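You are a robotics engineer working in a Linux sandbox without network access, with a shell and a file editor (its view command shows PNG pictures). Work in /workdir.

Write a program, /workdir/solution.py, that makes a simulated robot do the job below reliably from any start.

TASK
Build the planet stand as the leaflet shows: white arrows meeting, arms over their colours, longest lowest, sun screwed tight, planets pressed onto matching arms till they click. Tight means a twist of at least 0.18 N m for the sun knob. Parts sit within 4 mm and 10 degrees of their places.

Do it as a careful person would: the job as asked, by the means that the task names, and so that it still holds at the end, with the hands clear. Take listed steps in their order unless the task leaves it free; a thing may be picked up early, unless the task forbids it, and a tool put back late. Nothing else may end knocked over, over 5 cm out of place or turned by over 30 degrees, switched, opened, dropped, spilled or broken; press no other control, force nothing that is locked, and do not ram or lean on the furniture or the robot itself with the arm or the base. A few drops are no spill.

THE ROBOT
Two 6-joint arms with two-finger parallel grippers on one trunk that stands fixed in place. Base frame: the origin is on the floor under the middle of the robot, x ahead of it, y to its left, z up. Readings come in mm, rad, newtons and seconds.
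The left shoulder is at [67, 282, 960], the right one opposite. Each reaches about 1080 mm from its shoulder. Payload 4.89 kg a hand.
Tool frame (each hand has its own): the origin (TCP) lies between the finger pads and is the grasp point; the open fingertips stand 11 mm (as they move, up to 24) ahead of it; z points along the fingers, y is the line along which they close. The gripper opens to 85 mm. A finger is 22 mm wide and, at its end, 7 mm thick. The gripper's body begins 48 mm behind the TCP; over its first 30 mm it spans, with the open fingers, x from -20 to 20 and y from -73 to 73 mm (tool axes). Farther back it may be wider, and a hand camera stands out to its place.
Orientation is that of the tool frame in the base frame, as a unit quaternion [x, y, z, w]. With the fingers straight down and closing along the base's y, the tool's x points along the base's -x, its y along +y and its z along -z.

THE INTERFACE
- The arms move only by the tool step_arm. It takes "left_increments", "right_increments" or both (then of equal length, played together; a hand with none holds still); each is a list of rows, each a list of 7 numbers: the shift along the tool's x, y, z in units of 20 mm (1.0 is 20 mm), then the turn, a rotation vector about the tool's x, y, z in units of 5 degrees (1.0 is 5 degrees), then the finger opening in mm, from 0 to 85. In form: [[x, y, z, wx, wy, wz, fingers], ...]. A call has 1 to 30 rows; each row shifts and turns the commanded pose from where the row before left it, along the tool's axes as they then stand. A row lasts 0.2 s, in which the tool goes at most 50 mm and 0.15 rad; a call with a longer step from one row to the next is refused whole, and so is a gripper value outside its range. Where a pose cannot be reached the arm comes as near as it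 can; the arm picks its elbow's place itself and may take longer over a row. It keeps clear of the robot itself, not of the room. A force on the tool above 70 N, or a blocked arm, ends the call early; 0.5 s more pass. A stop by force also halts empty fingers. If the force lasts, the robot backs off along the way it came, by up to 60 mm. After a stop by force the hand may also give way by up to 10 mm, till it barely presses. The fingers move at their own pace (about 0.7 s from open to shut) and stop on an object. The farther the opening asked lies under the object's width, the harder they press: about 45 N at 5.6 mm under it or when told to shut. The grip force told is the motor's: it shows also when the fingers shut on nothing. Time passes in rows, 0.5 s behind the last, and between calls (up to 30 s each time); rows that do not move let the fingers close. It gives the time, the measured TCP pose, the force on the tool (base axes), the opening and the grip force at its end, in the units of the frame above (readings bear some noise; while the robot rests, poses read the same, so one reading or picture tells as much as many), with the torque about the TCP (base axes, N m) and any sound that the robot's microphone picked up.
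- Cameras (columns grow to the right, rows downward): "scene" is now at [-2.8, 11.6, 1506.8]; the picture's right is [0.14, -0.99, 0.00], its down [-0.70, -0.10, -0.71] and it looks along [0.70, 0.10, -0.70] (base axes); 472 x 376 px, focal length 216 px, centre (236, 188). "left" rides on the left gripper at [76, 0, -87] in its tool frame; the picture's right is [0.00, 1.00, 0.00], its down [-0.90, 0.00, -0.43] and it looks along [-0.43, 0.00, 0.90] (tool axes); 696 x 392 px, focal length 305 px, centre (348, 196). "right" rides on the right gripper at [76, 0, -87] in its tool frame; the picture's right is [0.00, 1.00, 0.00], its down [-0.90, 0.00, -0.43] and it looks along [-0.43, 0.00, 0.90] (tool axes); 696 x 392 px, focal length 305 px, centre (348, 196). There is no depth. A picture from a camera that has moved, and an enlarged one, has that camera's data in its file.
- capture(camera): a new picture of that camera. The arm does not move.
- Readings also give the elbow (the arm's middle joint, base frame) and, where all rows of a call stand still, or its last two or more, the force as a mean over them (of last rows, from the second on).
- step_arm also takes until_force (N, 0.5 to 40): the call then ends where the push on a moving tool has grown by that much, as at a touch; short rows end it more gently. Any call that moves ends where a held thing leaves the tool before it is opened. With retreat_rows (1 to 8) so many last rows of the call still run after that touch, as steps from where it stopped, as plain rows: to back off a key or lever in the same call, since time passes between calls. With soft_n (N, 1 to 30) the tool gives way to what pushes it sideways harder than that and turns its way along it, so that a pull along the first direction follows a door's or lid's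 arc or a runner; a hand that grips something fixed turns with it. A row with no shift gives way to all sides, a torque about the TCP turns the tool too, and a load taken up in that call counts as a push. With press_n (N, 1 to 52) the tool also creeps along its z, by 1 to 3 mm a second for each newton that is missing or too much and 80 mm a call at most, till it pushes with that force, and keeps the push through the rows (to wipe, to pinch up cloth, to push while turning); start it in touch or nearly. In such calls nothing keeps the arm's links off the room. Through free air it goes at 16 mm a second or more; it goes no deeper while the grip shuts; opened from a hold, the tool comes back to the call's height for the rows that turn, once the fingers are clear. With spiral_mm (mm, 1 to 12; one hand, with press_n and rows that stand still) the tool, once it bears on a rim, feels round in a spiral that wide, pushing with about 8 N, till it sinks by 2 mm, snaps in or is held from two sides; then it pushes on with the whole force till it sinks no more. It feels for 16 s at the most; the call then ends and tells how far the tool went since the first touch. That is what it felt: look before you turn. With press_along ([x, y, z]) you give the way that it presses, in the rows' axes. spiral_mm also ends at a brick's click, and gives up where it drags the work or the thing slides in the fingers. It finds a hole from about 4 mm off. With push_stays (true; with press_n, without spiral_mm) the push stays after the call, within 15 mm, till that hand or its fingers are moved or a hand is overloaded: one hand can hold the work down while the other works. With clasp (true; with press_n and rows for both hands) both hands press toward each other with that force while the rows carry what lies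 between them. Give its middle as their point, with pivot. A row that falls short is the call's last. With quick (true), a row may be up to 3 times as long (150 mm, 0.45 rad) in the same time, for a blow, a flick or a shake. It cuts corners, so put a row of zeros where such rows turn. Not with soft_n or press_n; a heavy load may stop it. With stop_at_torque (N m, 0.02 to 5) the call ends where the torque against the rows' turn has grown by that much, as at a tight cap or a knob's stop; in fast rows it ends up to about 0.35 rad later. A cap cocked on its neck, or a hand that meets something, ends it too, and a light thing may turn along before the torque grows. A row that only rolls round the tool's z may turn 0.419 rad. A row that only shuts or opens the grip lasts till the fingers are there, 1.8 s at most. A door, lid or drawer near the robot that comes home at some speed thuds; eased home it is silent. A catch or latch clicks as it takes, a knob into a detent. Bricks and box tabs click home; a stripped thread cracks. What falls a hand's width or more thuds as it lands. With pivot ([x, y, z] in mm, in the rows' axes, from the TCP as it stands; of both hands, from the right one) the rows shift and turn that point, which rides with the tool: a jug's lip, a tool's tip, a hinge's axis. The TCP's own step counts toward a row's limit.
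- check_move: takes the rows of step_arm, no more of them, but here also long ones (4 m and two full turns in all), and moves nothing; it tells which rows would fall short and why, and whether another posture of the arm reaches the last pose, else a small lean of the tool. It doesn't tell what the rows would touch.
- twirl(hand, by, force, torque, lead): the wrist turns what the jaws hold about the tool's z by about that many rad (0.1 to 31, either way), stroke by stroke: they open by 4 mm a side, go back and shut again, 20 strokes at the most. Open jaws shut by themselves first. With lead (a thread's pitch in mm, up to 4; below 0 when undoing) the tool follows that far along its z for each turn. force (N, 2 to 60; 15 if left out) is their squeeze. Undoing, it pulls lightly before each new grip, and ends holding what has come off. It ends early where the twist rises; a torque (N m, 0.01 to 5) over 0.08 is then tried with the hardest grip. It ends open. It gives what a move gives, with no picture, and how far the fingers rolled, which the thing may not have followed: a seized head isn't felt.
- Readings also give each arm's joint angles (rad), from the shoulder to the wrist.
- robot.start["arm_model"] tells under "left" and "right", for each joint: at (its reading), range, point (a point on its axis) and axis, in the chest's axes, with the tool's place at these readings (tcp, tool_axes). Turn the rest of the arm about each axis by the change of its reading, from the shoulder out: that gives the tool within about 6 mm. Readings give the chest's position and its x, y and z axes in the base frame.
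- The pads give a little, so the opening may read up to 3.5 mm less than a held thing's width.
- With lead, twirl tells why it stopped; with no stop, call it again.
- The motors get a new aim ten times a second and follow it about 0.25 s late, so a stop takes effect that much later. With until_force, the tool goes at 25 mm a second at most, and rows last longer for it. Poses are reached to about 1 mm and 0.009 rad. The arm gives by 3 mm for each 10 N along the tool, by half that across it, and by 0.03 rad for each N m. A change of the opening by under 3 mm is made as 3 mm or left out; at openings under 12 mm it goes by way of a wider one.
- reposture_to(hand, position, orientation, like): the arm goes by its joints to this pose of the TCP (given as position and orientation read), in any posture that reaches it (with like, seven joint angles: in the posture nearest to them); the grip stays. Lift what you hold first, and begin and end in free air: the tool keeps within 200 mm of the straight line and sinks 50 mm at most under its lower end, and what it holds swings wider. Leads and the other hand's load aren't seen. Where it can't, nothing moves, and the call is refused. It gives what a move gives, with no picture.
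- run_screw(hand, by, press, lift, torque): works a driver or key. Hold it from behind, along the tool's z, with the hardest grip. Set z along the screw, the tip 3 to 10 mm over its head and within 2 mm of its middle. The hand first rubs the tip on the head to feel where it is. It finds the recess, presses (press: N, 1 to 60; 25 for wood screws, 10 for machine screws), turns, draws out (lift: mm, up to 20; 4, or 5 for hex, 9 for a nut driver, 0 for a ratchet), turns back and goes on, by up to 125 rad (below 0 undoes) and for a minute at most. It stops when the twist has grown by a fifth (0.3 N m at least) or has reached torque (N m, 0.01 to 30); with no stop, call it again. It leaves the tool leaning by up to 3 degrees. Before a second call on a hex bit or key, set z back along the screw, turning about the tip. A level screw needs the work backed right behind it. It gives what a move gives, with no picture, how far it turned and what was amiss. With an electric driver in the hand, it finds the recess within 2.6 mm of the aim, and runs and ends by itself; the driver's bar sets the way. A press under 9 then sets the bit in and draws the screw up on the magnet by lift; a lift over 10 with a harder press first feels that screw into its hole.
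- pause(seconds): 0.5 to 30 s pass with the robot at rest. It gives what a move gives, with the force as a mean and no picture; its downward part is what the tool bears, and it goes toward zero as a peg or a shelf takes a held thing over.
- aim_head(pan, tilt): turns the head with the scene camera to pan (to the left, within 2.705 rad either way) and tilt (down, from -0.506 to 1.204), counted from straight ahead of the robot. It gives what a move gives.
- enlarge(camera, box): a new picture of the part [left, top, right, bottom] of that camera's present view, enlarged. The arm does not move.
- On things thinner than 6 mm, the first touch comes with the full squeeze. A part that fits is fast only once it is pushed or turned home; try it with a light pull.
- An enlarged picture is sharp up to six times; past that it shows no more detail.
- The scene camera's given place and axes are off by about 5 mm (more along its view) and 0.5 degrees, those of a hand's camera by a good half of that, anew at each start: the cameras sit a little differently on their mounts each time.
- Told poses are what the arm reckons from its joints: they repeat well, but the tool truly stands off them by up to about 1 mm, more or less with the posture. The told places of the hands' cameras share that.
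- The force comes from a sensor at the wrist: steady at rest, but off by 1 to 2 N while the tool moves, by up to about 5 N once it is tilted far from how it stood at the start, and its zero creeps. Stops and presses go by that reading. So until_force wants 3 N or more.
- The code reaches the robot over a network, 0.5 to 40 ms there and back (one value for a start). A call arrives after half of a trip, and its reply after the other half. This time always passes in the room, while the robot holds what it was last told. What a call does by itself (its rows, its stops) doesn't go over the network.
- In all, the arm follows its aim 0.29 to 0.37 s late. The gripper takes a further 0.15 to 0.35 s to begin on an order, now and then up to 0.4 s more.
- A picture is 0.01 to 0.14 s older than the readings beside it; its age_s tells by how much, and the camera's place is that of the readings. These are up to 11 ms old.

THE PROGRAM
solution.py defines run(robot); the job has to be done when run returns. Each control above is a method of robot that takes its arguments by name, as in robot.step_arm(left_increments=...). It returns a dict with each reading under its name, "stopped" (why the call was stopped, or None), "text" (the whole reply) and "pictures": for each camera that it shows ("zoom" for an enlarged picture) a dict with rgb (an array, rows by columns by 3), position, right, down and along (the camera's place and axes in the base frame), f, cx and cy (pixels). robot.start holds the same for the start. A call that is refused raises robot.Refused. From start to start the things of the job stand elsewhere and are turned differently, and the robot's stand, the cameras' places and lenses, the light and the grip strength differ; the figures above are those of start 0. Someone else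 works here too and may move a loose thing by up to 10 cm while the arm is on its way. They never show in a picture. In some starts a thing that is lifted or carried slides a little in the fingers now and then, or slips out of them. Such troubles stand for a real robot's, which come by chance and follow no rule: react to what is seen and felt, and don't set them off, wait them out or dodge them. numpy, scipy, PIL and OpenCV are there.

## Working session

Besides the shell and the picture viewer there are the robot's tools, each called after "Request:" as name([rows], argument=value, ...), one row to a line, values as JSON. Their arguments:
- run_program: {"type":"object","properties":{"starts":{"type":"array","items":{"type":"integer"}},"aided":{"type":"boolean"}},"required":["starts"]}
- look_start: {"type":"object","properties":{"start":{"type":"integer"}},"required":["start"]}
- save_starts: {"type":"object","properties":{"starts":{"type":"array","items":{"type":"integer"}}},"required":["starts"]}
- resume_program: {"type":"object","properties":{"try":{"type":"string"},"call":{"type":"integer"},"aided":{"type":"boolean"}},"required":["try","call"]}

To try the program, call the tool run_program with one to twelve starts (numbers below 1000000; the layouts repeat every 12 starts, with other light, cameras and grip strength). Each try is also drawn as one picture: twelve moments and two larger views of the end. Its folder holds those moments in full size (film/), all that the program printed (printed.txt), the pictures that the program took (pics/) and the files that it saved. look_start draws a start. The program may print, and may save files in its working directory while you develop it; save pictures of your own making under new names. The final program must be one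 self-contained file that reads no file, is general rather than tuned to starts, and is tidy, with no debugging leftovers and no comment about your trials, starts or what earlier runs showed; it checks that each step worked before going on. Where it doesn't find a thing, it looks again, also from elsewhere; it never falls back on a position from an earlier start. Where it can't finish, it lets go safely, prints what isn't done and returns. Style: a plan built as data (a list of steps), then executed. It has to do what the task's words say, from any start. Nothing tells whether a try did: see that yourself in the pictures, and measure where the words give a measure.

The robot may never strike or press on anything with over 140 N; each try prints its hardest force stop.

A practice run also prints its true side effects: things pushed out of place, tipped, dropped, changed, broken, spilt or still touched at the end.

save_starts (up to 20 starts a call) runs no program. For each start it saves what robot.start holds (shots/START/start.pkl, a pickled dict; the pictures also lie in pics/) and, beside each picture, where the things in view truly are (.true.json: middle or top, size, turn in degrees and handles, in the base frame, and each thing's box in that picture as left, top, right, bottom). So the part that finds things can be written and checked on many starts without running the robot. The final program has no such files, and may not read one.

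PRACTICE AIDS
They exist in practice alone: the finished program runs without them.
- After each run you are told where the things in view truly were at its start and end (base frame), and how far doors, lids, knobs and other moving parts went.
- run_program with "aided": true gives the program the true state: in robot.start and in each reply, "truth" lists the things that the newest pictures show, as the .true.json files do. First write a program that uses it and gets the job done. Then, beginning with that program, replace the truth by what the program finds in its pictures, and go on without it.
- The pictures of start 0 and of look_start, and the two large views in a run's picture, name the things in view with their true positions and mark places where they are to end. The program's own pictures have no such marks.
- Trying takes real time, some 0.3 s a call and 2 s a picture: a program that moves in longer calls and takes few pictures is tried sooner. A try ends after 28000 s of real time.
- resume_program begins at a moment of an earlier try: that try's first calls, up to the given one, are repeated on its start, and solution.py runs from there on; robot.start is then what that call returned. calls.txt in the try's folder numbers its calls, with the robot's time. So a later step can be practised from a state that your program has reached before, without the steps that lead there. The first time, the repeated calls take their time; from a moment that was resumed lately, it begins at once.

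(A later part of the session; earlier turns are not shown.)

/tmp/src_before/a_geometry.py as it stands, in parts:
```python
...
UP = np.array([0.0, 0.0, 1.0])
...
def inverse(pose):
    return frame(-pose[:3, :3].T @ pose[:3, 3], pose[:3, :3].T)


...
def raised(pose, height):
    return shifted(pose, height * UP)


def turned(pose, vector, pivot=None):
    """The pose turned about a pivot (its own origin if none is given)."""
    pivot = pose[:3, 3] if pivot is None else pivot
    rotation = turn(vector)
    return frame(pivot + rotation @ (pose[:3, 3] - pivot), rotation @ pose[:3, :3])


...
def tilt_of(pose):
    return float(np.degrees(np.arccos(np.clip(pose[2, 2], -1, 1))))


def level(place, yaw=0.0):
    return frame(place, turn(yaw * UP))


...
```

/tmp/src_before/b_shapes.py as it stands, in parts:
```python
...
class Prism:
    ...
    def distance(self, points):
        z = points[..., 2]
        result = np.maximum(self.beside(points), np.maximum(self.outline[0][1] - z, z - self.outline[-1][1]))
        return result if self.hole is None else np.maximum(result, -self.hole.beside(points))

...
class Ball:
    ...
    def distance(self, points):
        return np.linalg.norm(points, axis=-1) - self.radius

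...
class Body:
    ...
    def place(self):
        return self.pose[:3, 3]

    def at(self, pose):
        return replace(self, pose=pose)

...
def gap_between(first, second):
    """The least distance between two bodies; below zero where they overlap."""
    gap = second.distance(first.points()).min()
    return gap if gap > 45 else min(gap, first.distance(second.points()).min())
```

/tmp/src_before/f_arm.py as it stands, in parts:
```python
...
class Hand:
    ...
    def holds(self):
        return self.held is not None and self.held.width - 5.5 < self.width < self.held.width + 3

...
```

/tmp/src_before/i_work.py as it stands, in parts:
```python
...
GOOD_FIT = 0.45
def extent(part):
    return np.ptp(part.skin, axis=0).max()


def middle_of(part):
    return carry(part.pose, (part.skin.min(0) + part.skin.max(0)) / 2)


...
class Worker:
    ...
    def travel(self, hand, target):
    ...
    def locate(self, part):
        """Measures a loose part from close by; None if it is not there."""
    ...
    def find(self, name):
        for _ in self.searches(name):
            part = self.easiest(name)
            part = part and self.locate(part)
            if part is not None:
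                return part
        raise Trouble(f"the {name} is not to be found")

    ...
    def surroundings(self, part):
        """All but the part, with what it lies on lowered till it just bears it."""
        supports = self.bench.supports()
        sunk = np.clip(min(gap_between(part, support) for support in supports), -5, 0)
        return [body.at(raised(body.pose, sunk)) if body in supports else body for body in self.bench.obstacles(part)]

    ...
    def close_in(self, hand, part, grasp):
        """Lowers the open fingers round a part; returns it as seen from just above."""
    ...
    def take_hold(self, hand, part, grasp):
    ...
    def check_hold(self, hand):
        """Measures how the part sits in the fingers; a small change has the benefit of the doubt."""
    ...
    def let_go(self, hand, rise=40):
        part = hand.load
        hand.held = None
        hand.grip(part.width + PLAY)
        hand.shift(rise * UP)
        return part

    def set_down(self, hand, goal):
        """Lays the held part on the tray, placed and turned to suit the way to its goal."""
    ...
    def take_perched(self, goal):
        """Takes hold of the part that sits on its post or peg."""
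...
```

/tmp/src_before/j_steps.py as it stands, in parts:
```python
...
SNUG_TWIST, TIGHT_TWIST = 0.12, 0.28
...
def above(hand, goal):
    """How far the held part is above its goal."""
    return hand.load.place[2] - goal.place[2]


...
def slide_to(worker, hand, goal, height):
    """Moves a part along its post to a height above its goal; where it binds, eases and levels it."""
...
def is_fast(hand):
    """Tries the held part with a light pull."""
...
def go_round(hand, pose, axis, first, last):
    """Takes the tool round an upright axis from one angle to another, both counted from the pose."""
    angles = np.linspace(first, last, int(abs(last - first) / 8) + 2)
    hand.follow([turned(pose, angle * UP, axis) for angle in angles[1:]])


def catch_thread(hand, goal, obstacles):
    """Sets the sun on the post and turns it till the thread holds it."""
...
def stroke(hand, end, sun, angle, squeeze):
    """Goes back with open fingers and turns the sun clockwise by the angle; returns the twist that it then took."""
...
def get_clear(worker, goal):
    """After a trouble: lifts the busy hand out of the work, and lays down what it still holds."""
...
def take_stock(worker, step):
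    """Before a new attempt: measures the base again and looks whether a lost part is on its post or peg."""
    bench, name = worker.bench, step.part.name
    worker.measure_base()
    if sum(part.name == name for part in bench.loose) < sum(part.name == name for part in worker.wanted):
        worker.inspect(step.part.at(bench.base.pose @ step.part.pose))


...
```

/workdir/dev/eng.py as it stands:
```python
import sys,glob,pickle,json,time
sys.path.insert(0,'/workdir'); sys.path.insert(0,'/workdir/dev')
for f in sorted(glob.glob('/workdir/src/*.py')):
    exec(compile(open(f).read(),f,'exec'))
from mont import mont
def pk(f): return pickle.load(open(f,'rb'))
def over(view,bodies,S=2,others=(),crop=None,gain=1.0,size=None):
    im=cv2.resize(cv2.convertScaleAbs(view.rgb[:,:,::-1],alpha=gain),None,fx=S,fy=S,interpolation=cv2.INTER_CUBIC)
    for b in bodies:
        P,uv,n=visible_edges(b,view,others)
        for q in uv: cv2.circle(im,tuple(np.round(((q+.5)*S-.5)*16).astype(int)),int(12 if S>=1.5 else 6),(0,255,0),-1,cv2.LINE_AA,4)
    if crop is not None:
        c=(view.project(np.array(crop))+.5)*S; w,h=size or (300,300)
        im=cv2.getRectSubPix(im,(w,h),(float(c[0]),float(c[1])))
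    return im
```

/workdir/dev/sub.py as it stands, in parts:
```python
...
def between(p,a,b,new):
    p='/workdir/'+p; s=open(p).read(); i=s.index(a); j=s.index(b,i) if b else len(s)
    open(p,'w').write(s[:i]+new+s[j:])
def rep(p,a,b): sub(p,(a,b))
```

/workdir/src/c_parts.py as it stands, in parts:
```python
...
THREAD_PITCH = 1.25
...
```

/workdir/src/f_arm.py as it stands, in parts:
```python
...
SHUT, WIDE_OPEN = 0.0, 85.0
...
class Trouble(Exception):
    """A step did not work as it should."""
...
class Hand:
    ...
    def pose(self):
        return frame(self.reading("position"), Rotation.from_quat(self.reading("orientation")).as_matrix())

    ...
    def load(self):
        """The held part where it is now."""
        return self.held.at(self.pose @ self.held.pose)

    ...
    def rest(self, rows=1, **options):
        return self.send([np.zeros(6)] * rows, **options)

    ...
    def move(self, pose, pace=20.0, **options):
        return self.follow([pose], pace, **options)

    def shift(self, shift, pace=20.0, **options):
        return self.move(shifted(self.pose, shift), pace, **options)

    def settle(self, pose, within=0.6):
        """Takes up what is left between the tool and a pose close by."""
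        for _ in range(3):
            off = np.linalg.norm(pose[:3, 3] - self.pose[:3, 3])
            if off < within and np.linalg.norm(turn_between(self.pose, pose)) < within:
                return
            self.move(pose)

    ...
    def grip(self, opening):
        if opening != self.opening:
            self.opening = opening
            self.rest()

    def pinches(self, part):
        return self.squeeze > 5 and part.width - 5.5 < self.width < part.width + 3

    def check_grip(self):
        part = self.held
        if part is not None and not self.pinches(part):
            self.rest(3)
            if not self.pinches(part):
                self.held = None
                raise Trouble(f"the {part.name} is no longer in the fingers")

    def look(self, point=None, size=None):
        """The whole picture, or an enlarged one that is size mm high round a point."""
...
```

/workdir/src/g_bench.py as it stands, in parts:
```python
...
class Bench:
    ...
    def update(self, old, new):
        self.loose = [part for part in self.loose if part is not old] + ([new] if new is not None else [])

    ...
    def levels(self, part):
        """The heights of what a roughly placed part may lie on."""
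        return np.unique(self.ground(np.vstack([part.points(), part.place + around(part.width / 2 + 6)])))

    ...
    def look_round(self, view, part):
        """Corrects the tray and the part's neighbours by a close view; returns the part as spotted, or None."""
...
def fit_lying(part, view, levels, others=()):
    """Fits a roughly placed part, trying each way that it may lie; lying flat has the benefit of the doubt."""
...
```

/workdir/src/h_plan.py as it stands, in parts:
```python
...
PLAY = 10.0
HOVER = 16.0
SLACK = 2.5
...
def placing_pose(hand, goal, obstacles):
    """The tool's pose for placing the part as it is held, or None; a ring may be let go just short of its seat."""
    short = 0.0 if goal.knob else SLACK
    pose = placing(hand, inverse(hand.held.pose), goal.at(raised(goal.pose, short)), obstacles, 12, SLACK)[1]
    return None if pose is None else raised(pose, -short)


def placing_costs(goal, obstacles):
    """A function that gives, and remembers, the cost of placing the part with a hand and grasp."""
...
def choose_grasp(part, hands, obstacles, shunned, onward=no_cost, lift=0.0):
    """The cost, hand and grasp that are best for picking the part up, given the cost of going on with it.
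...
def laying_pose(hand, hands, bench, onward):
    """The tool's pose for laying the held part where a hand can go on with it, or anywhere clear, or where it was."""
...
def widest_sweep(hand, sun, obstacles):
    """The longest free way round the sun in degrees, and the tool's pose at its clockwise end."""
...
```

```bash
cd /workdir && cat src/i_work.py
```

```text
# --------------------------------------------------------------------------
# Finding, fetching and setting down
# --------------------------------------------------------------------------

GOOD_FIT = 0.45


def extent(part):
    return np.ptp(part.skin, axis=0).max()


def middle_of(part):
    return carry(part.pose, (part.skin.min(0) + part.skin.max(0)) / 2)


def close_ups(hand, part):
    """An enlarged picture of a knob or a ring's hub, and for a long part the whole picture too."""
    if part.knob:
        return [hand.look(middle_of(part), extent(part) + 22)]
    return [hand.look(part.place, part.width + 24)] + ([hand.look()] if part.keyed else [])


class Worker:
    """The two hands, of which one is busy while the other is parked, and what is known of the bench."""

    def __init__(self, robot, parts):
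        self.robot = robot
        self.hands = [Hand(robot, side) for side in ("left", "right")]
        self.bench = Bench()
        self.wanted = list(parts)
        self.scene_correction = np.eye(4)
        self.busy = self.lay = None

    # Moving

    def parking(self, hand):
        return frame((400, np.sign(hand.arm.shoulder[1]) * 410, self.bench.floor + 340 if self.bench.tray else 1090),
                     DOWN)

    def travel(self, hand, target):
        if self.busy not in (None, hand):
            self.park()
        self.busy = hand
        if np.linalg.norm(hand.pose[:3, 3] - target[:3, 3]) < 3 and np.linalg.norm(turn_between(hand.pose, target)) < 2:
            return
        poses = route(hand, target, self.bench.obstacles(), self.bench.floor)
        if poses is None and hand.arm.strain(raised(hand.pose, 40), 4) < np.inf:
            hand.shift(40 * UP, until_force=8)
            poses = route(hand, target, self.bench.obstacles(), self.bench.floor)
        if poses is None:
            raise Trouble("no free way for the arm")
        stopped = hand.follow(poses)
        hand.check_grip()
        if stopped or np.linalg.norm(hand.pose[:3, 3] - target[:3, 3]) > 20:
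            raise Trouble("the arm did not get there")
        hand.settle(target, 2.5)

    def park(self):
        if self.busy is not None:
            self.travel(self.busy, self.parking(self.busy))
            self.busy = None

    def go_and_look(self, point, distance, subject=(), shunned=()):
        """Takes a hand to where it sees the point, hidden by nothing but the subject; returns that hand."""
        obstacles = self.bench.obstacles()
        screens = [body for body in obstacles if all(body.pose is not part.pose for part in subject)]
        for hand in sorted(self.hands, key=lambda hand: np.linalg.norm(point - hand.arm.shoulder)):
            pose = viewpoint(hand, point, obstacles, screens, distance, shunned)
            if pose is not None:
                self.travel(hand, pose)
                hand.grip(WIDE_OPEN)
                return hand
        raise Trouble("no place to look from")

    # Finding

    def get_ready(self):
        """Parks the hands, checks the cameras and finds what is on the table."""
        bench = self.bench
        for hand in self.hands:
            hand.follow(hand.arm.blend(hand.pose, self.parking(hand)))
            hand.rest()
            hand.calibrate()
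        for pan, tilt in ((0.05, 0.74), (0.35, 0.74), (-0.25, 0.74), (0.05, 0.9), (0.05, 0.6)):
            self.robot.aim_head(pan=pan, tilt=tilt)
            first = survey_picture(self.robot, np.eye(4))
            seen = spot_base(first, (875, 0, USUAL_TABLE_HEIGHT + BASE_HEIGHT), (325, 500))
            if seen is not None:
                break
        else:
            raise Trouble("the base is not to be seen")
        bench.base = seen
        bench.find_fixtures(first, seen)
        if not self.measure_base():
            raise Trouble("the base cannot be made out")
        self.park()
        view = survey_picture(self.robot, np.eye(4))
        shift = bench.base.place - fit_stand(bench.base, [view], (9, 9, 9, 0, 0, 0))[0].place
        first.pose = view.pose = shifted(view.told, shift)
        self.scene_correction = inverse(view.told) @ view.pose
        bench.find_fixtures(first, seen.at(level((*(seen.place + shift)[:2], bench.base.place[2]))))
        bench.loose = bench.spot_parts(view, self.wanted)

    def measure_base(self):
        """Measures the base from close by; tells whether that worked."""
        bench, shunned = self.bench, []
        for _ in range(4):
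            hand = self.go_and_look(bench.base.place + 60 * UP, 260, bench.stand(), shunned)
            wide = hand.look()
            shunned.append(wide.pose[:3, 2])
            base = spot_base(wide, bench.base.place, (130, 130))
            if base is None:
                continue
            rings = [part.at(base.pose @ inverse(bench.base.pose) @ part.pose) for part in bench.built]
            views = [wide, *(hand.look(carry(base.pose, point), size)
                             for point, size in (((0, 0, HEX_HEIGHT), 50), ((0, 80, 0), 70)))]
            base, share = fit_stand(base, views, (2, 2, 2, 0, 0, 1), rings)
            if share > GOOD_FIT and arrow_contrast(base, views[2]) > 0.5:
                bench.move_base(base)
                return True
        return False

    def survey(self):
        """Looks the table over with the scene camera."""
        self.park()
        self.bench.loose = self.bench.spot_parts(survey_picture(self.robot, self.scene_correction), self.wanted)

    def search_round(self, name):
        """Looks for a part with the hands' cameras, place by place."""
        bench = self.bench
        part = next(part for part in self.wanted if part.name == name)
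        for place in ((0, -190, 0), (0, 110, 0), (250, -60, 0), (-250, -60, 0), (470, 0, 0), (-470, 0, 0)):
            with suppress(Trouble):
                hand = self.go_and_look(carry(bench.tray.pose, place), 330, [bench.base, *bench.stand(), *bench.loose])
                found = bench.spot_parts(hand.look(), [part], bench.loose)
                bench.loose += found
                if found:
                    yield

    def searches(self, name):
        """Looks ever more thoroughly for a part, pausing whenever there may be something new."""
        yield
        for _ in range(2):
            self.survey()
            yield
        yield from self.search_round(name)
        self.bench.phantoms = []

    def easiest(self, name):
        """The loose part of this name that has most room round it, or None."""
        def room(part):
            return min(body.distance(part.place[None])[0] for body in (self.bench.base, *self.bench.loose)
                       if body is not part)
        return max((part for part in self.bench.loose if part.name == name), key=room, default=None)

    def locate(self, part):
        """Measures a loose part from close by; None if it is not there."""
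        bench, shunned = self.bench, []
        for _ in range(3):
            hand = self.go_and_look(middle_of(part) if part.keyed else part.place, 200, [part], shunned)
            wide = hand.look()
            seen = bench.look_round(wide, part)
            if seen is None:
                break
            close = hand.look(middle_of(seen) if seen.keyed else seen.place, extent(seen) + 36)
            others = [other for other in bench.loose if other is not part and other.distance(seen.place[None])[0] < 60]
            seen, share = fit_lying(seen, [close], others)
            if share > GOOD_FIT:
                bench.update(part, seen)
                return seen
            shunned.append(wide.pose[:3, 2])
        bench.update(part, None)
        bench.phantoms.append(part)
        return None

    def find(self, name):
        for _ in self.searches(name):
            part = self.easiest(name)
            part = part and self.locate(part)
            if part is not None:
                return part
        raise Trouble(f"the {name} is not to be found")

    def inspect(self, goal):
        """Looks whether a part that is not lying about sits on its post or peg."""
        bench = self.bench
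        bench.perched = []
        hand = self.go_and_look(goal.place + goal.way / 2 * UP, 230, bench.stand())
        view = hand.look(goal.place + goal.way / 2 * UP, goal.way + goal.width + 30)
        fits = [fit(goal.at(raised(goal.pose, height)), [view], (1, 1, 2, 3, 3, 2 * goal.keyed), bench.stand())
                for height in span(0, goal.way, 5)]
        seen, share = max(fits, key=lambda found: found[1] * (found[0].place[2] > goal.place[2] - 3))
        if share > 0.65 and np.linalg.norm(seen.place[:2] - goal.place[:2]) < 4:
            bench.perched = [seen]

    def surroundings(self, part):
        """All but the part, with what it lies on lowered till it just bears it."""
        supports = self.bench.supports()
        sunk = np.clip(min(gap_between(part, support) for support in supports), -5, 0)
        return [body.at(raised(body.pose, sunk)) if body in supports else body for body in self.bench.obstacles(part)]

    # Holding

    def close_in(self, hand, part, grasp):
        """Lowers the open fingers round a part; returns it as seen from just above."""
        hand.opening = part.width + PLAY
        self.travel(hand, raised(part.pose @ grasp, 40))
        spread = (1.5, 1.5, 1.5, 2, 2, 0) if part.knob else (1.5, 1.5, 0.15, 0.1, 0.1, part.keyed)
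        seen, share = fit(part, close_ups(hand, part), spread, self.bench.built + [self.bench.post])
        if share < GOOD_FIT or np.linalg.norm(seen.place - part.place) > 6:
            raise Trouble(f"the {part.name} has moved")
        target = shifted(part.pose @ grasp, seen.place - part.place)
        hand.settle(raised(target, 14), 1.0)
        if hand.move(target, 4, until_force=5):
            if hand.pose[2, 3] > target[2, 3] + 2.5:
                raise Trouble(f"the fingers met something at the {part.name}")
            hand.shift(0.8 * UP)
        return seen

    def take_hold(self, hand, part, grasp):
        seen = self.lay = self.close_in(hand, part, grasp.pose)
        hand.grip(part.width - 8)
        hand.held = seen.at(inverse(hand.pose) @ seen.pose)
        hand.held.pose[1, 3] = 0
        self.bench.update(part, None)
        self.bench.perched = []
        hand.check_grip()

    def check_hold(self, hand):
        """Measures how the part sits in the fingers; a small change has the benefit of the doubt."""
        hand.check_grip()
        load = hand.load
        views = close_ups(hand, load)
        best, least = None, GOOD_FIT
        for spread in ((1, 1, 0.3, 0.4, 0.4, 1) if load.keyed else (1, 1, 1, 4, 4, 0),
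                       (2, 2, 2, 5, 5, 3 * load.keyed), (4, 4, 4, 12, 12, 5 * load.keyed)):
            if least < 0.9:
                seen, share = fit(load, views, spread, self.bench.stand())
                if share > least:
                    best, least = seen, share + 0.08
        if best is None:
            raise Trouble(f"the {load.name} is not properly in the hand")
        hand.held = best.at(CAMERA_MOUNT @ inverse(views[0].told) @ best.pose)

    def let_go(self, hand, rise=40):
        part = hand.load
        hand.held = None
        hand.grip(part.width + PLAY)
        hand.shift(rise * UP)
        return part

    def set_down(self, hand, goal):
        """Lays the held part on the tray, placed and turned to suit the way to its goal."""
        onward = placing_costs(goal, self.bench.obstacles())
        laid = choose_resting_pose(hand, self.hands, self.lay, self.bench, onward)
        if laid is None:
            raise Trouble(f"no room to lay the {goal.name} down")
        target = laid.pose @ inverse(hand.held.pose)
        self.travel(hand, raised(target, 30))
        hand.move(raised(target, -8), 5, until_force=4)
        hand.check_grip()
        self.bench.update(None, self.let_go(hand))

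    def fetch(self, goal):
        """Takes the part in a grasp that will do for its goal, laying it down on the way if need be."""
        for relays in range(4):
            part = self.find(goal.name)
            obstacles = self.surroundings(part)
            cost, hand, grasp = choose_grasp(part, self.hands, obstacles, placing_costs(goal, obstacles))
            direct = cost < 9 + 3 * relays
            if not direct:
                cost, hand, grasp = choose_grasp(part, self.hands, obstacles)
            if hand is None:
                raise Trouble(f"the {part.name} cannot be grasped where it lies")
            self.take_hold(hand, part, grasp)
            hand.shift(40 * UP, 10)
            self.check_hold(hand)
            if direct and placing_pose(hand, goal, self.bench.obstacles()) is not None:
                return hand
            self.set_down(hand, goal)
        raise Trouble(f"no grasp takes the {goal.name} to its place")

    def take_perched(self, goal):
        """Takes hold of the part that sits on its post or peg."""
        part = self.bench.perched[0]
        obstacles = self.bench.obstacles(part)

        def onward(hand, grasp):
            return awkwardness(hand, shifted(part.pose, goal.place - part.place) @ grasp.pose, goal, obstacles)

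        _, hand, grasp = choose_grasp(part, self.hands, obstacles, onward)
        if hand is None:
            raise Trouble(f"the {part.name} cannot be grasped where it sits")
        self.take_hold(hand, part, grasp)
        return hand
```

```bash
cd /workdir && cat src/j_steps.py dev/hooks.py
```

```text
# --------------------------------------------------------------------------
# Putting parts in place
# --------------------------------------------------------------------------

GIVE = np.array([0.15, 0.15, 0.35])
CLICK_FORCES = (14, 19, 24, 30)
SNUG_TWIST, TIGHT_TWIST = 0.12, 0.28
LAST_STROKE = 30.0


def above(hand, goal):
    """How far the held part is above its goal."""
    return hand.load.place[2] - goal.place[2]


def tool_for(hand, goal):
    """The tool's pose with which the held part would be at its goal."""
    load = hand.load
    axes = goal.pose[:3, :3] if goal.keyed else turn(swing(load.pose[:3, 2], goal.pose[:3, 2])) @ load.pose[:3, :3]
    return frame(goal.place, axes) @ inverse(hand.held.pose)


def ease(hand):
    """Gives way to what pushes the hand."""
    hand.shift(GIVE * (hand.feel() - hand.zero))


def line_up(worker, hand, goal, holder_name):
    """Brings the held part over the post or peg that is to take it; returns the goal as measured from there."""
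    bench = worker.bench
    holder = next(body for body in bench.stand() if body.name == holder_name)
    pose = placing_pose(hand, goal, bench.obstacles())
    if pose is None:
        raise Trouble(f"the {goal.name} cannot be put in place as it is held")
    tip = goal.place + (goal.way - goal.depth) * UP
    screens, views = [part for part in bench.built if part is not holder], []
    for stop in sighting_poses(hand, raised(pose, goal.way + HOVER), tip, bench.obstacles(), screens):
        worker.travel(hand, stop)
        views.append(hand.look(tip - 4 * UP, 44))
        views[-1].blockers.append(hand.load)
    spread = (1.2, 1.2, 0.5, 0, 0, 0) if holder_name == "post" else (0.8, 0.8, 1, 0, 1, 2.5)
    seen, share = fit(holder, views, spread, screens)
    if share < GOOD_FIT:
        raise Trouble(f"the {holder.name} is not where it should be")
    shift = carry(seen.pose @ inverse(holder.pose), tip) - tip
    goal = goal.at(shifted(goal.pose, shift))
    worker.travel(hand, raised(shifted(pose, shift), goal.way + HOVER))
    worker.check_hold(hand)
    if placing_pose(hand, goal, bench.obstacles()) is None:
        raise Trouble(f"the {goal.name} has slid in the fingers")
    hand.settle(raised(tool_for(hand, goal), goal.way + 4), 0.4)
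    return goal


def slide_to(worker, hand, goal, height):
    """Moves a part along its post to a height above its goal; where it binds, eases and levels it."""
    way = np.sign(height - above(hand, goal) + 1e-6) if height else -1
    for _ in range(8):
        hand.shift((height - above(hand, goal) + 3 * way) * UP, 5, until_force=6)
        hand.check_grip()
        if way * (height - above(hand, goal)) < 3.5:
            return
        ease(hand)
        worker.check_hold(hand)
        hand.move(tool_for(hand, goal.at(frame(hand.load.place, goal.pose[:3, :3]))))
    raise Trouble(f"the {goal.name} binds")


def slide_on(worker, hand, goal):
    """Takes a ring down the post till it bears on what is below."""
    hand.zero = hand.feel()
    slide_to(worker, hand, goal, 0)
    if above(hand, goal) < -6:
        raise Trouble(f"the {goal.name} has gone down past its place")
    worker.let_go(hand, goal.way + 25)


def lower_knob(hand, goal):
    """Lowers a knob till it bears inside its bore, feeling round for the bore if the tip misses it."""
    hand.zero = hand.feel()
    hand.shift(-(above(hand, goal) + 2) * UP, 2, until_force=4)
    if above(hand, goal) > goal.way - 2:
        hand.press(6, 3, spiral_mm=4)
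    else:
        hand.press(6)
    hand.check_grip()
    if above(hand, goal) > goal.way - 2:
        raise Trouble(f"the {goal.name} does not find its seat")


def is_fast(hand):
    """Tries the held part with a light pull."""
    start = hand.pose[2, 3]
    hand.shift(6.5 * UP, 2)
    hand.check_grip()
    if hand.pose[2, 3] > start + 1.5:
        return False
    hand.shift(-4 * UP)
    return True


def press_on(worker, hand, goal):
    """Presses a planet onto its peg, harder and harder till it clicks."""
    hand.heard = ""
    lower_knob(hand, goal)
    for force in CLICK_FORCES:
        if "snap" not in hand.heard:
            hand.press(force, 6)
    hand.check_grip()
    ease(hand)
    if "snap" not in hand.heard and not is_fast(hand):
        raise Trouble(f"the {goal.name} has not clicked")
    worker.let_go(hand)


def go_round(hand, pose, axis, first, last):
    """Takes the tool round an upright axis from one angle to another, both counted from the pose."""
    angles = np.linspace(first, last, int(abs(last - first) / 8) + 2)
    hand.follow([turned(pose, angle * UP, axis) for angle in angles[1:]])


def catch_thread(hand, goal, obstacles):
    """Sets the sun on the post and turns it till the thread holds it."""
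    go_round(hand, hand.pose, goal.place, 0, free_turn(hand, goal, 1, obstacles))
    hand.settle(raised(tool_for(hand, goal), goal.way + 3), 0.4)
    lower_knob(hand, goal)
    go_round(hand, hand.pose, hand.load.place, 0, -free_turn(hand, goal, -1, obstacles))
    if not is_fast(hand):
        raise Trouble("the thread has not caught the sun")


def stroke(hand, end, sun, angle, squeeze):
    """Goes back with open fingers and turns the sun clockwise by the angle; returns the twist that it then took."""
    go_round(hand, end, sun.place, 0, angle)
    hand.settle(turned(end, angle * UP, sun.place), 0.5)
    hand.grip(sun.width - squeeze)
    if hand.width < sun.width - 2.5 - squeeze / 3:
        raise Trouble("the sun is not between the fingers")
    go_round(hand, end, sun.place, angle, 0)
    twist = hand.twist(sun.place)
    hand.grip(sun.width + PLAY)
    return twist - hand.twist(sun.place)


def screw_on(worker, hand, goal):
    """Runs the sun down in long, light strokes and tightens it in short, firm ones, which the hand's give limits."""
    bench = worker.bench
    obstacles = bench.obstacles()
    if above(hand, goal) > goal.way:
        catch_thread(hand, goal, obstacles)
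    sun = goal.at(level(worker.let_go(hand).place))
    bench.perched = [sun]
    sweep, end = widest_sweep(hand, sun, obstacles)
    if sweep < LAST_STROKE:
        raise Trouble("no room to turn the sun")
    sun = worker.close_in(hand, sun, inverse(sun.pose) @ end)
    end, height, snug, tight_strokes = hand.pose, sun.place[2] - goal.place[2], False, 0
    while tight_strokes < 3:
        if height < -3:
            raise Trouble("the sun does not get tight")
        angle, squeeze = (LAST_STROKE, 8) if snug else (sweep, 4)
        twist = stroke(hand, end, sun, angle, squeeze)
        tight_strokes = tight_strokes + 1 if snug and twist > TIGHT_TWIST else 0
        snug = twist > SNUG_TWIST * (1 - snug / 2) or height < -1.5
        drop = THREAD_PITCH * angle / 360
        end, height = raised(end, -drop if height > 0 else 0), height - drop
    hand.shift(40 * UP)
    bench.perched = []


# --------------------------------------------------------------------------
# The plan
# --------------------------------------------------------------------------

ATTEMPTS = 6


@dataclass
class Step:
    """A part, posed in the base's frame, what takes it, and how it is put there."""
    part: Part
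    holder: str
    put: Callable


def make_plan():
    def placed(part, place, way, yaw=0.0):
        return replace(part, pose=level(place, yaw), way=way)

    def ring(part, underside, yaw=0.0):
        return Step(placed(part, (underside + part.depth) * UP, POST_HEIGHT - underside, yaw), "post", slide_on)

    plan, planets = [ring(make_dial(), 0)], []
    for index, colour in enumerate(sorted(ARM_LENGTHS, key=ARM_LENGTHS.get, reverse=True)):
        arm = ring(make_arm(colour), 13 + 20 * index, SECTORS[colour])
        plan += [arm, ring(make_spacer(), 23 + 20 * index)]
        planet = make_planet(colour)
        place = carry(arm.part.pose, (ARM_LENGTHS[colour], 0, BOSS_TOP + planet.depth))
        planets.insert(0, Step(placed(planet, place, PEG_TOP - BOSS_TOP), arm.part.name, press_on))
    sun = make_sun()
    plan.append(Step(placed(sun, (HEX_HEIGHT + sun.depth) * UP, POST_HEIGHT - HEX_HEIGHT), "post", screw_on))
    return plan + planets


def get_clear(worker, goal):
    """After a trouble: lifts the busy hand out of the work, and lays down what it still holds."""
    hand = worker.busy
    if hand is None:
        return
    hand.rest(3)
    on_axis = hand.held is not None and np.linalg.norm(hand.load.place[:2] - goal.place[:2]) < 12
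    if hand.holds() and on_axis and above(hand, goal) < goal.way + 8:
        try:
            slide_to(worker, hand, goal, goal.way + HOVER)
        except Trouble:
            hand.held = None
            hand.grip(goal.width + PLAY)
    if not hand.holds():
        hand.held = None
        hand.grip(max(hand.opening, goal.width + PLAY))
    hand.shift(np.clip(worker.bench.floor + 230 - hand.pose[2, 3], 0, 160 if on_axis else 50) * UP, until_force=12)
    if hand.held is not None:
        with suppress(Trouble):
            worker.check_hold(hand)
        worker.set_down(hand, goal)


def take_stock(worker, step):
    """Before a new attempt: measures the base again and looks whether a lost part is on its post or peg."""
    bench, name = worker.bench, step.part.name
    worker.measure_base()
    if sum(part.name == name for part in bench.loose) < sum(part.name == name for part in worker.wanted):
        worker.inspect(step.part.at(bench.base.pose @ step.part.pose))


def carry_out(worker, step):
    """Tries a step till it is done; tells whether it is."""
    bench = worker.bench
    for attempt in range(ATTEMPTS):
        try:
            if attempt:
                take_stock(worker, step)
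            goal = step.part.at(bench.base.pose @ step.part.pose)
            if bench.perched:
                step.put(worker, worker.take_perched(goal), goal)
            else:
                hand = worker.fetch(goal)
                step.put(worker, hand, line_up(worker, hand, goal, step.holder))
            bench.built.append(goal)
            worker.wanted.remove(step.part)
            return True
        except Trouble as trouble:
            print(f"{step.part.name}: {trouble}")
        for _ in range(3):
            with suppress(Trouble):
                get_clear(worker, step.part.at(bench.base.pose @ step.part.pose))
                break
        else:
            return False
    return False


def run(robot):
    plan = make_plan()
    worker = Worker(robot, [step.part for step in plan])
    try:
        worker.get_ready()
        for step in plan:
            if not carry_out(worker, step) and step.holder == "post":
                break
        worker.park()
    except Trouble as trouble:
        print(trouble)
    print("Not done: " + ", ".join(part.name for part in worker.wanted) if worker.wanted else "The stand is built.")


# ===== development hooks =====
import pickle, io, base64, time as _time, traceback, builtins, os, sys
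np.set_printoptions(precision=2, suppress=True, linewidth=200)
_LOG = open("log.txt", "w") if not globals().get("OFFLINE") else sys.stdout
_S = {"n": 0, "fit": 0, "t": 0}
def log(*a):
    _LOG.write(" ".join(map(str, a)) + "\n"); _LOG.flush()
def print(*a):
    log(f"## [{_S['n']}]", *a); builtins.print(f"[{_S['n']} {_S['t']:.0f}s]", *a)
class _Robot:
    def __init__(s, r): s._r = r; s.start = r.start; s.Refused = r.Refused
    def __getattr__(s, name):
        f = getattr(s._r, name)
        def call(**k):
            r = f(**k); _S["n"] += 1; _S["t"] = r.get("time_s", _S["t"])
            if name in ("capture", "enlarge", "aim_head"): return r
            if not globals().get("OFFLINE"):
                with open("ft.txt", "a") as g:
                    for q in ("left", "right"): g.write(" ".join(map(str, [_S["n"], r["time_s"], int(q == "right"), *r[q + "_position"], *r[q + "_orientation"], *r[q + "_contact_force"], *r[q + "_ft_torque"], r[q + "_width"]])) + "\n")
            h = k.get("hand") or ("left" if "left_increments" in k else "right")
            rows = k.get(h + "_increments", [])
            known = ("stopped", "text", "time_s", "pictures", "truth", "chest position", "chest axes", "head pan, tilt")
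            extra = {a: b for a, b in r.items() if a not in known and not a.startswith(("left", "right", "stopped"))}
            who = "<".join(fr.name for fr in traceback.extract_stack()[-2:-7:-1] if fr.name not in ("send", "follow", "move", "carry_out", "run", "<module>", "wrapped_"))
            log(f"{_S['n']} {r['time_s']:.0f}s {h[0]} {who} n={len(rows)}", {a: b for a, b in k.items() if "increments" not in a and a != "press_along"} or "", *r[h + "_position"], "F", *r[h + "_contact_force"], "T", *r[h + "_ft_torque"], "w", r[h + "_width"], r[h + "_grasp_force"], (r["stopped"] or "").replace("the force on the tool changed by as much as was asked", "FORCE")[:70].split(";")[0], extra or "")
            return r
        return call
def _over(view, bodies, others=()):
    im = np.ascontiguousarray(view.rgb[:, :, ::-1].astype(np.uint8))
    for b in bodies:
        for q in visible_edges(b, view, others)[1]: cv2.circle(im, tuple(np.round(q * 16).astype(int)), 8, (0, 255, 0), -1, cv2.LINE_AA, 4)
    return im
class _P(pickle.Pickler):
    def persistent_id(s, o):
        if isinstance(o, _Robot): return "ROBOT"
        if isinstance(o, type) and globals().get(o.__name__) is o and o.__name__ not in ("Rotation",): return o.__name__
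    def reducer_override(s, o):
        if isinstance(o, View): return _view, ({k: (v.astype(np.uint8) if k == "rgb" else v) for k, v in vars(o).items() if k != "tones"},)
        return NotImplemented
_view = dict
def _dump(o, f):
    with open(f, "wb") as g: _P(g).dump(o)
def _load(data, robot=None):
    u = pickle.Unpickler(io.BytesIO(data)); u.persistent_load = lambda n: robot if n == "ROBOT" else globals()[n]
    return u.load()
def _shown(fn):
    def wrapped_(body, views, *a, **k):
        depth = _S.get("depth", 0); _S["depth"] = depth + 1
        try: res = fn(body, views, *a, **k)
        finally: _S["depth"] = depth
        if depth == 0 and not globals().get("OFFLINE"):
            b, q = res; _S["fit"] += 1; who = traceback.extract_stack()[-2].name
            log(f"   fit{_S['fit']} {who} {b.name} q={q:.2f} at", b.place, "d", b.place - body.place, "rot", turn_between(body.pose, b.pose), f"tilt {tilt_of(b.pose):.1f} yaw {bearing(b.pose[:3, 0]):.1f}")
            os.makedirs("fits", exist_ok=True); others = a[-1] if a and isinstance(a[-1], list) else ()
            cv2.imwrite(f"fits/{_S['fit']:03d}_{who}_{b.name.replace(' ', '_')}.jpg", _over(views[0], [b], others))
            if b.name != "tray": _dump((fn.__name__, body, views, a, res), f"fits/{_S['fit']:03d}.pkl")
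        return res
    return wrapped_
fit, fit_lying, fit_stand = _shown(fit), _shown(fit_lying), _shown(fit_stand)
_choose = choose_grasp
def choose_grasp(part, offers, obstacles, *a, **k):
    t = _time.process_time(); r = _choose(part, offers, obstacles, *a, **k)
    log("   grasp", part.name, round(r[0], 2), r[1] and r[1].side, r[2] and tuple(map(int, r[2].style)), f"{_time.process_time() - t:.1f}s"); return r
_spot = Bench.spot_parts
def _spot_parts(s, view, parts, *a):
    r = _spot(s, view, parts, *a); log("   spotted", len(r), "of", len(parts), "missing", [p.name for p in parts if sum(q.name == p.name for q in r) < sum(q.name == p.name for q in parts)])
    if not globals().get("OFFLINE"):
        cv2.imwrite(f"survey{_S['n']}.jpg", _over(view, [*r, s.base, s.tray, *[b for b in s.room if b.name != 'wall']])); _dump((s, view, parts), f"survey{_S['n']}.pkl")
    return r
Bench.spot_parts = _spot_parts
_round = Bench.look_round
def _look_round(s, view, part):
    if not globals().get("OFFLINE"): _dump((s, view, part), f"round{_S['n']}.pkl")
    return _round(s, view, part)
Bench.look_round = _look_round
_stroke = stroke
def stroke(*a):
    r = _stroke(*a); log(f"   stroke {a[3]:.0f} twist {r:.2f}"); return r
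_slide = slide_to
def slide_to(worker, hand, goal, height):
    _slide(worker, hand, goal, height); log("   slid", goal.name, hand.load.place - goal.place)
_carry_out, _run, _plan = carry_out, run, make_plan
def carry_out(worker, step):
    k = [i for i, s in enumerate(_S["plan"]) if s is step][0]
    log(f"==== step {k} {step.part.name} call {_S['n']} time {_S['t']}"); _dump((worker, _S["n"], [s.part for s in _S["plan"]]), f"state{k}.pkl")
    if CONFIG.get("steps") is not None and k not in CONFIG["steps"]: return True
    return _carry_out(worker, step)
_ready = Worker.get_ready
def _get_ready(s):
    _ready(s); log("   base", s.bench.base.place, round(bearing(s.bench.base.pose[:3, 0]), 1), "tray", s.bench.tray.place, [b.name for b in s.bench.room])
Worker.get_ready = _get_ready
def make_plan():
    _S["plan"] = _plan(); return _S["plan"]
def run(robot):
    robot = _Robot(robot)
    try:
        if "state" in CONFIG:
            worker, _S["n"], parts = _load(base64.b64decode(CONFIG["state"]), robot); plan = make_plan()
            worker.wanted = [s.part for s, p in zip(plan, parts) if p in worker.wanted]
            new = {s.part.name: s.part for s in plan}
            worker.bench.loose = [new[p.name].at(p.pose) for p in worker.bench.loose]
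            worker.bench.built = [replace(new[p.name], pose=p.pose, way=p.way) for p in worker.bench.built]
            worker.bench.base = make_base().at(worker.bench.base.pose)
            robot.start = {**robot.start, "arm_model": pickle.loads(base64.b64decode(CONFIG["model"])), "chest position": [0, 0, 960]}; fresh = Worker(robot, [])
            for o, f in ((worker, fresh), (worker.bench, fresh.bench), *zip(worker.hands, fresh.hands)):
                for a, b in vars(f).items(): vars(o).setdefault(a, b)
            if "script" in CONFIG: exec(CONFIG["script"], dict(globals(), worker=worker, plan=plan, robot=robot)); return
            for step in plan[CONFIG["from"]:]:
                if not carry_out(worker, step): break
            worker.park()
        else: _run(robot)
    except SystemExit: pass
    except Exception: log(traceback.format_exc()); print('CRASH', traceback.format_exc()[-100:])
    log("==== end", _S["n"], _S["t"])
```

```bash
cd /workdir && ls; ls runs 2>/dev/null | tail -5; cat dev/case.py dev/ld.py dev/sub.py dev/build.py dev/l.sh dev/show.py dev/showround.py
```

```text
dev
mont.py
pics
runs
shots
solution.py
src
start0
v
027_start8
027_start9
028_start10
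028_start2
028_start9
import sys,glob,collections; sys.path.insert(0,'/workdir/dev')
from ld import *
def case(s,k,fitn,run='027'):
    R=f'/workdir/runs/{run}_start{s}/'
    w,n,parts=load(R+f'state{k}.pkl'); res=load(R+f'fits/{fitn:03d}.pkl')[4][0]
    b=w.bench; old=min((p for p in b.loose if p.name==res.name),key=lambda p:np.linalg.norm(p.place-res.place)); b.update(old,res)
    return w,res,parts[k].at(b.base.pose@parts[k].pose)
if __name__=='__main__':
  for s,k,f in ((6,13,136),(9,13,132),(7,14,156),(5,6,77)):
    w,part,goal=case(s,k,f); obs=w.surroundings(part); print(s,part.name,part.place,'tray',w.bench.tray.place,[(b.name,b.place) for b in w.bench.room])
    c=collections.Counter(); best=[]
    for h in w.hands:
        for g in grasps_from_above(part):
            if reaching(h,part,g.pose)==np.inf: c['reach']+=1; continue
            pose=part.pose@g.pose
            if h.arm.strain(raised(pose,40))==np.inf: c['reach40']+=1; continue
            o=obs+([Body('rest',part.solids[1:],part.pose)] if part.solids[1:] else [])
            G=gaps(h,pose,o,part.width,part.width+PLAY)-[0,3]; i=np.unravel_index(G.argmin(),G.shape); c[o[i[0]].name,int(i[1])]+=1; best.append((round(G.min(),1),o[i[0]].name,int(i[1]),g.style))
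    print(c,sorted(best)[::-1][:4])
from dims import *
import io
from PIL import Image
def load(f):
    u=pickle.Unpickler(open(f,'rb')); u.persistent_load=lambda n: None if n=='ROBOT' else globals()[n]
    return u.load()
def asview(d):
    v=View.__new__(View); v.blockers=[]; v.__dict__.update(d); v.rgb=v.rgb.astype(np.float32)
    logs=np.log(cv2.GaussianBlur(v.rgb,(0,0),.8)+25); v.tones=logs@np.array([[0.33,1.5,0],[0.33,-1.5,1.2],[0.33,0,-1.2]],np.float32); return v
def picview(f,corr=np.eye(4)):
    d=json.load(open(f[:-4]+'.json')); d['rgb']=np.array(Image.open(f).convert('RGB')); return View(d,corr)
np.set_printoptions(precision=2,suppress=True,linewidth=200)
def sub(p,*pairs):
    p='/workdir/'+p; s=open(p).read()
    for a,b in pairs:
        assert a in s,(p,a); s=s.replace(a,b)
    open(p,'w').write(s)
def between(p,a,b,new):
    p='/workdir/'+p; s=open(p).read(); i=s.index(a); j=s.index(b,i) if b else len(s)
    open(p,'w').write(s[:i]+new+s[j:])
def rep(p,a,b): sub(p,(a,b))
import sys,glob,base64,argparse,pickle,io,re
p=argparse.ArgumentParser(); p.add_argument('--final',action='store_true'); p.add_argument('--steps'); p.add_argument('--resume',nargs=2); p.add_argument('--script'); a=p.parse_args()
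src=''.join(open(f).read() for f in sorted(glob.glob('/workdir/src/*.py')))
if not a.final:
    C={}
    if a.steps: C['steps']=eval('['+a.steps+']')
    if a.resume:
        run,k=a.resume; C['state']=base64.b64encode(open(f'/workdir/runs/{run}/state{k}.pkl','rb').read()).decode(); C['from']=int(k) if k.isdigit() else 0
        C['model']=base64.b64encode(pickle.dumps(pickle.load(open('/workdir/shots/0/start.pkl','rb'))['arm_model'])).decode()
        print([l for l in open(f'/workdir/runs/{run}/log.txt') if l.startswith(f'==== step {k} ')])
    if a.script: C['script']=open(a.script).read()
    src+=f'\n\nCONFIG={C!r}\n'+open('/workdir/dev/hooks.py').read()
compile(src,'solution.py','exec'); open('/workdir/solution.py','w').write(src); print(len(src.splitlines()),'lines')
#!/bin/bash
# l.sh START [from-step [to-step]] : log of the latest run that has one
f=$(ls runs/*_start$1/log.txt | tail -1); echo $f
if [ -z "$2" ]; then cut -c1-${W:-210} $f; else sed -n "/^==== step $2 /,/^==== step ${3:-99} /p" $f | cut -c1-${W:-210}; fi
import sys,glob; sys.path.insert(0,'/workdir/dev')
from ld import *
run=sys.argv[1]
fs=[glob.glob(f'/workdir/runs/{run}_start{a.split(":")[0]}/fits/{int(a.split(":")[1]):03d}_*.jpg')[0] for a in sys.argv[2:]]
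mont(fs,'/tmp/m.png',3 if len(fs)>4 else 2,0.62 if len(fs)>4 else 0.8)
import sys,glob; sys.path.insert(0,'/workdir/dev')
from ld import *
ims=[]
for f in sys.argv[1:]:
    b,v,p=load(f'/workdir/runs/{f}.pkl'); v=asview(v)
    c=b.colours(v); im=over(v,[p],S=1); m=np.zeros_like(im)
    col=p.name.split()[0]
    m[c.masks['brass']]=(0,255,255)
    if col in c.masks: m[c.masks[col]]=(0,0,255)
    ims+=[im,m]
mont(ims,'/tmp/m.png',2,0.9)
```

```bash
cd /workdir && for s in 2 9 10; do head -30 runs/028_start$s/printed.txt; done; cat dev/dims.py | head -20
```

```text
(19.9, 20.8)
(20.3, 20.0)
(24.2, 27.4)
from eng import *
def fitdims(make,d0,items,iters=12,sig=None,spread=(3,3,3,10,10,5),span=10,others=(),anchor=0):
    """make(d,key)->Body; items: list of [key,pose,views(,spread)]"""
    names=list(d0); d=dict(d0); n=len(names); tot=np.zeros(n+6*len(items))
    for it in range(iters):
        w0=max(1.8,span*0.5*0.7**it); J=[];M=[];T=[]
        for k,item in enumerate(items):
            key,pose,views=item[:3]; b=make(d,key).at(pose)
            bs=[make({**d,nm:d[nm]+1e-3},key) for nm in names]
            for v in views:
                eye=carry(inverse(pose),v.eye); sp=max(.5,5/v.pixels_per_mm(b.place))+1.234e-2
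                E=lambda bb:np.vstack([s.edges(eye,sp) for s in bb.solids])
                e=E(b); P=carry(pose,e[:,:3]); uv=v.project(P); al=v.project(P+.1*e[:,3:]@pose[:3,:3].T)-uv
                keep=v.shows(uv,4)&(np.linalg.norm(al,axis=1)>.02*v.pixels_per_mm(b.place)); keep[keep]=~hidden(P[keep],v.eye,[b,*others])
                nr=unit(al)[:,::-1]*[1,-1]; j=np.zeros((len(e),n+6*len(items)))
                for i,bb in enumerate(bs):
                    e2=E(bb)
                    if len(e2)==len(e): j[:,i]=((v.project(carry(pose,e2[:,:3]))-uv)*nr).sum(1)/1e-3
                for i,st in enumerate(np.eye(6)): j[:,n+6*k+i]=((v.project(carry(nudged(pose,.01*st),e[:,:3]))-uv)*nr).sum(1)/.01
                uv,nr,j=uv[keep],nr[keep],j[keep]
```

```bash
cd /workdir && cat > /tmp/p3.py <<'EOF'
import sys; sys.path.insert(0,'/workdir/dev')
from sub import *
I='src/i_work.py'; J='src/j_steps.py'
rep(I,'GOOD_FIT = 0.45\n','GOOD_FIT, SURE_FIT = 0.45, 0.65\n')
rep(I,'''    """The two hands, of which one is busy while the other is parked, and what is known of the bench."""
''','''    """The two hands, of which one is busy while the other is parked, and what is known of the bench.

    failed_grips holds the directions along which the fingers have closed in vain during this step.
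    """
''')
rep(I,"        self.busy = self.lay = None\n","        self.busy = None\n        self.failed_grips = []\n")
between(I,"            seen = bench.look_round(wide, part)\n","            shunned.append(wide.pose[:3, 2])\n        bench.update(part, None)",
'''            spotted = bench.look_round(wide, part)
            guess = spotted or part
            close = hand.look(middle_of(guess) if guess.keyed else guess.place, extent(guess) + 36)
            others = [other for other in bench.loose if other is not part and other.distance(guess.place[None])[0] < 60]
            seen, share = fit_lying(guess, close, bench.levels(guess), others)
            if share > (GOOD_FIT if spotted else SURE_FIT):
                bench.update(part, seen)
                return seen
            if shunned and not spotted:
                break
''')
rep(I,"if share > 0.65 and np","if share > SURE_FIT and np")
rep(I,"        spread = (1.5, 1.5, 1.5, 2, 2, 0) if part.knob else (1.5, 1.5, 0.15, 0.1, 0.1, part.keyed)\n",
"""        flat = not part.knob and tilt_of(part.pose) < 1
        spread = (1.5, 1.5, 0.15, 0.1, 0.1, part.keyed) if flat else (1.5, 1.5, 1.5, 2, 2, part.keyed)
""")
between(I,"    def take_hold(","    def check_hold(",'''    def take_hold(self, hand, part, grasp):
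        self.failed_grips.append((part.pose @ grasp.pose)[:3, 1])
        seen = self.close_in(hand, part, grasp.pose)
        hand.grip(SHUT)
        hand.held, hand.picked_at = seen.at(inverse(hand.pose) @ seen.pose), hand.pose
        hand.held.pose[1, 3] = 0
        self.bench.update(part, None)
        self.bench.perched = []
        hand.check_grip()
        self.failed_grips.pop()

    def pick_up(self, hand, part, grasp):
        self.take_hold(hand, part, grasp)
        hand.shift(40 * UP, 10)
        self.check_hold(hand)

''')
between(I,"    def set_down(","    def take_perched(",'''    def set_down(self, hand, goal):
        """Lays the held part on the tray; the goal's own part is placed and turned to suit the way there."""
        onward = placing_costs(goal, self.bench.obstacles()) if hand.held.name == goal.name else no_cost
        target = laying_pose(hand, self.hands, self.bench, onward)
        self.travel(hand, raised(target, 30))
        hand.move(raised(target, -8), 5, until_force=4)
        hand.check_grip()
        self.bench.update(None, self.let_go(hand))

    def lay_aside(self, part, goal):
        """Takes a part in any grasp, however shallow, and lays it on a clear place; tells whether there was a grasp."""
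        obstacles = self.surroundings(part)
        for lift in (0, 2, 3.5):
            _, hand, grasp = choose_grasp(part, self.hands, obstacles, self.failed_grips, lift=lift)
            if hand is not None:
                self.pick_up(hand, part, grasp)
                self.set_down(hand, goal)
                return True
        return False

    def make_room(self, part, goal):
        """Lays aside the nearest of the part's neighbours that can be grasped."""
        others = [other for other in self.bench.loose if other is not part and gap_between(other, part) < 30]
        for other in sorted(others, key=lambda other: gap_between(other, part)):
            other = self.locate(other) if other in self.bench.loose else None
            if other is not None and self.lay_aside(other, goal):
                return
        raise Trouble(f"the {part.name} cannot be grasped where it lies")

    def fetch(self, goal):
        """Takes the part in a grasp that will do for its goal, laying it down on the way if need be."""
        for relays in range(5):
            part = self.find(goal.name)
            obstacles = self.surroundings(part)
            cost, hand, grasp = choose_grasp(part, self.hands, obstacles, self.failed_grips,
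                                             placing_costs(goal, obstacles))
            if cost < 9 + 3 * relays:
                self.pick_up(hand, part, grasp)
                if placing_pose(hand, goal, self.bench.obstacles()) is not None:
                    return hand
                self.set_down(hand, goal)
            elif not self.lay_aside(part, goal):
                self.make_room(part, goal)
        raise Trouble(f"no grasp takes the {goal.name} to its place")

''')
rep(I,"choose_grasp(part, self.hands, obstacles, onward)","choose_grasp(part, self.hands, obstacles, self.failed_grips, onward)")

rep(J,'''SNUG_TWIST, TIGHT_TWIST = 0.12, 0.28
LAST_STROKE = 30.0
''','''SNUG_TWIST, TIGHT_TWIST, TWIST_NOISE = 0.12, 0.2, 0.07
FIRM_STROKES = (30.0, 14.0, 22.0)
''')
rep(J,"< 3.5:\n            return\n        ease","< 3 + SLACK:\n            return\n        ease")
between(J,"def stroke(","# ----",'''def stroke(hand, end, sun, angle, squeeze):
    """Goes back with open fingers and turns the sun clockwise by the angle; returns the twist that it then took."""
    go_round(hand, end, sun.place, 0, angle)
    hand.settle(turned(end, angle * UP, sun.place), 1.0)
    if hand.squeeze > 1.5:
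        raise Trouble("the sun has moved")
    hand.grip(max(sun.width - squeeze, SHUT))
    if not hand.pinches(sun):
        raise Trouble("the sun is not between the fingers")
    go_round(hand, end, sun.place, angle, 0)
    twist = hand.twist(sun.place)
    hand.grip(sun.width + PLAY)
    return twist - hand.twist(sun.place)


def is_tight(twists):
    """Whether the last firm stroke and another took enough twist beyond doubt, or many did so on the whole."""
    sure = [twist > TIGHT_TWIST + TWIST_NOISE for twist in twists]
    return sum(sure) > 1 and sure[-1] or len(twists) > 8 and min(np.mean(twists), twists[-1]) > TIGHT_TWIST


def screw_on(worker, hand, goal):
    """Runs the sun down in long, light strokes and tightens it in short, firm ones, which the hand's give limits."""
    bench = worker.bench
    obstacles = bench.obstacles()
    snug = above(hand, goal) < goal.way and is_fast(hand)
    if not snug:
        catch_thread(hand, goal, obstacles)
    sun = goal.at(level(worker.let_go(hand).place))
    bench.perched = [sun]
    sweep, end = widest_sweep(hand, sun, obstacles)
    if sweep < max(FIRM_STROKES):
        raise Trouble("no room to turn the sun")
    sun = worker.close_in(hand, sun, inverse(sun.pose) @ end)
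    end, height, twists = hand.pose, sun.place[2] - goal.place[2], []
    while not is_tight(twists):
        if height < -4:
            raise Trouble("the sun does not get tight")
        angle = FIRM_STROKES[len(twists) % len(FIRM_STROKES)] if snug else sweep
        twist = stroke(hand, end, sun, angle, 4 + 2 * len(twists))
        twists = twists + [twist] if snug else []
        snug = twist > SNUG_TWIST * (1 - snug / 2) or height < -1.5
        drop = THREAD_PITCH * angle / 360
        end, height = raised(end, -drop if height > 0 else 0), height - drop
    hand.shift(40 * UP)
    bench.perched = []


''')
between(J,"def get_clear(","def take_stock(",'''def get_clear(worker, hand, goal):
    """Lifts the hand out of the work, and lays down what it still holds."""
    hand.rest(3)
    hand.check_grip()
    on_axis = np.linalg.norm((hand.load.place if hand.held else hand.pose[:3, 3])[:2] - goal.place[:2]) < 20
    if hand.held and on_axis and above(hand, goal) < goal.way + 8:
        try:
            slide_to(worker, hand, goal, goal.way + HOVER)
        except Trouble:
            hand.held = None
    if hand.held is None:
        hand.grip(max(hand.opening, hand.width + PLAY * (hand.squeeze > 1.5)).clip(0, WIDE_OPEN))
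    hand.shift(np.clip(worker.bench.floor + 230 - hand.pose[2, 3], 0, 160 if on_axis else 50) * UP, until_force=12)
    if hand.held:
        with suppress(Trouble):
            worker.check_hold(hand)
    if hand.held:
        worker.set_down(hand, goal)


''')
EOF
python3 /tmp/p3.py && grep -n "get_clear" src/*.py
```

```text
src/j_steps.py:214:def get_clear(worker, hand, goal):
src/j_steps.py:262:                get_clear(worker, step.part.at(bench.base.pose @ step.part.pose))
```

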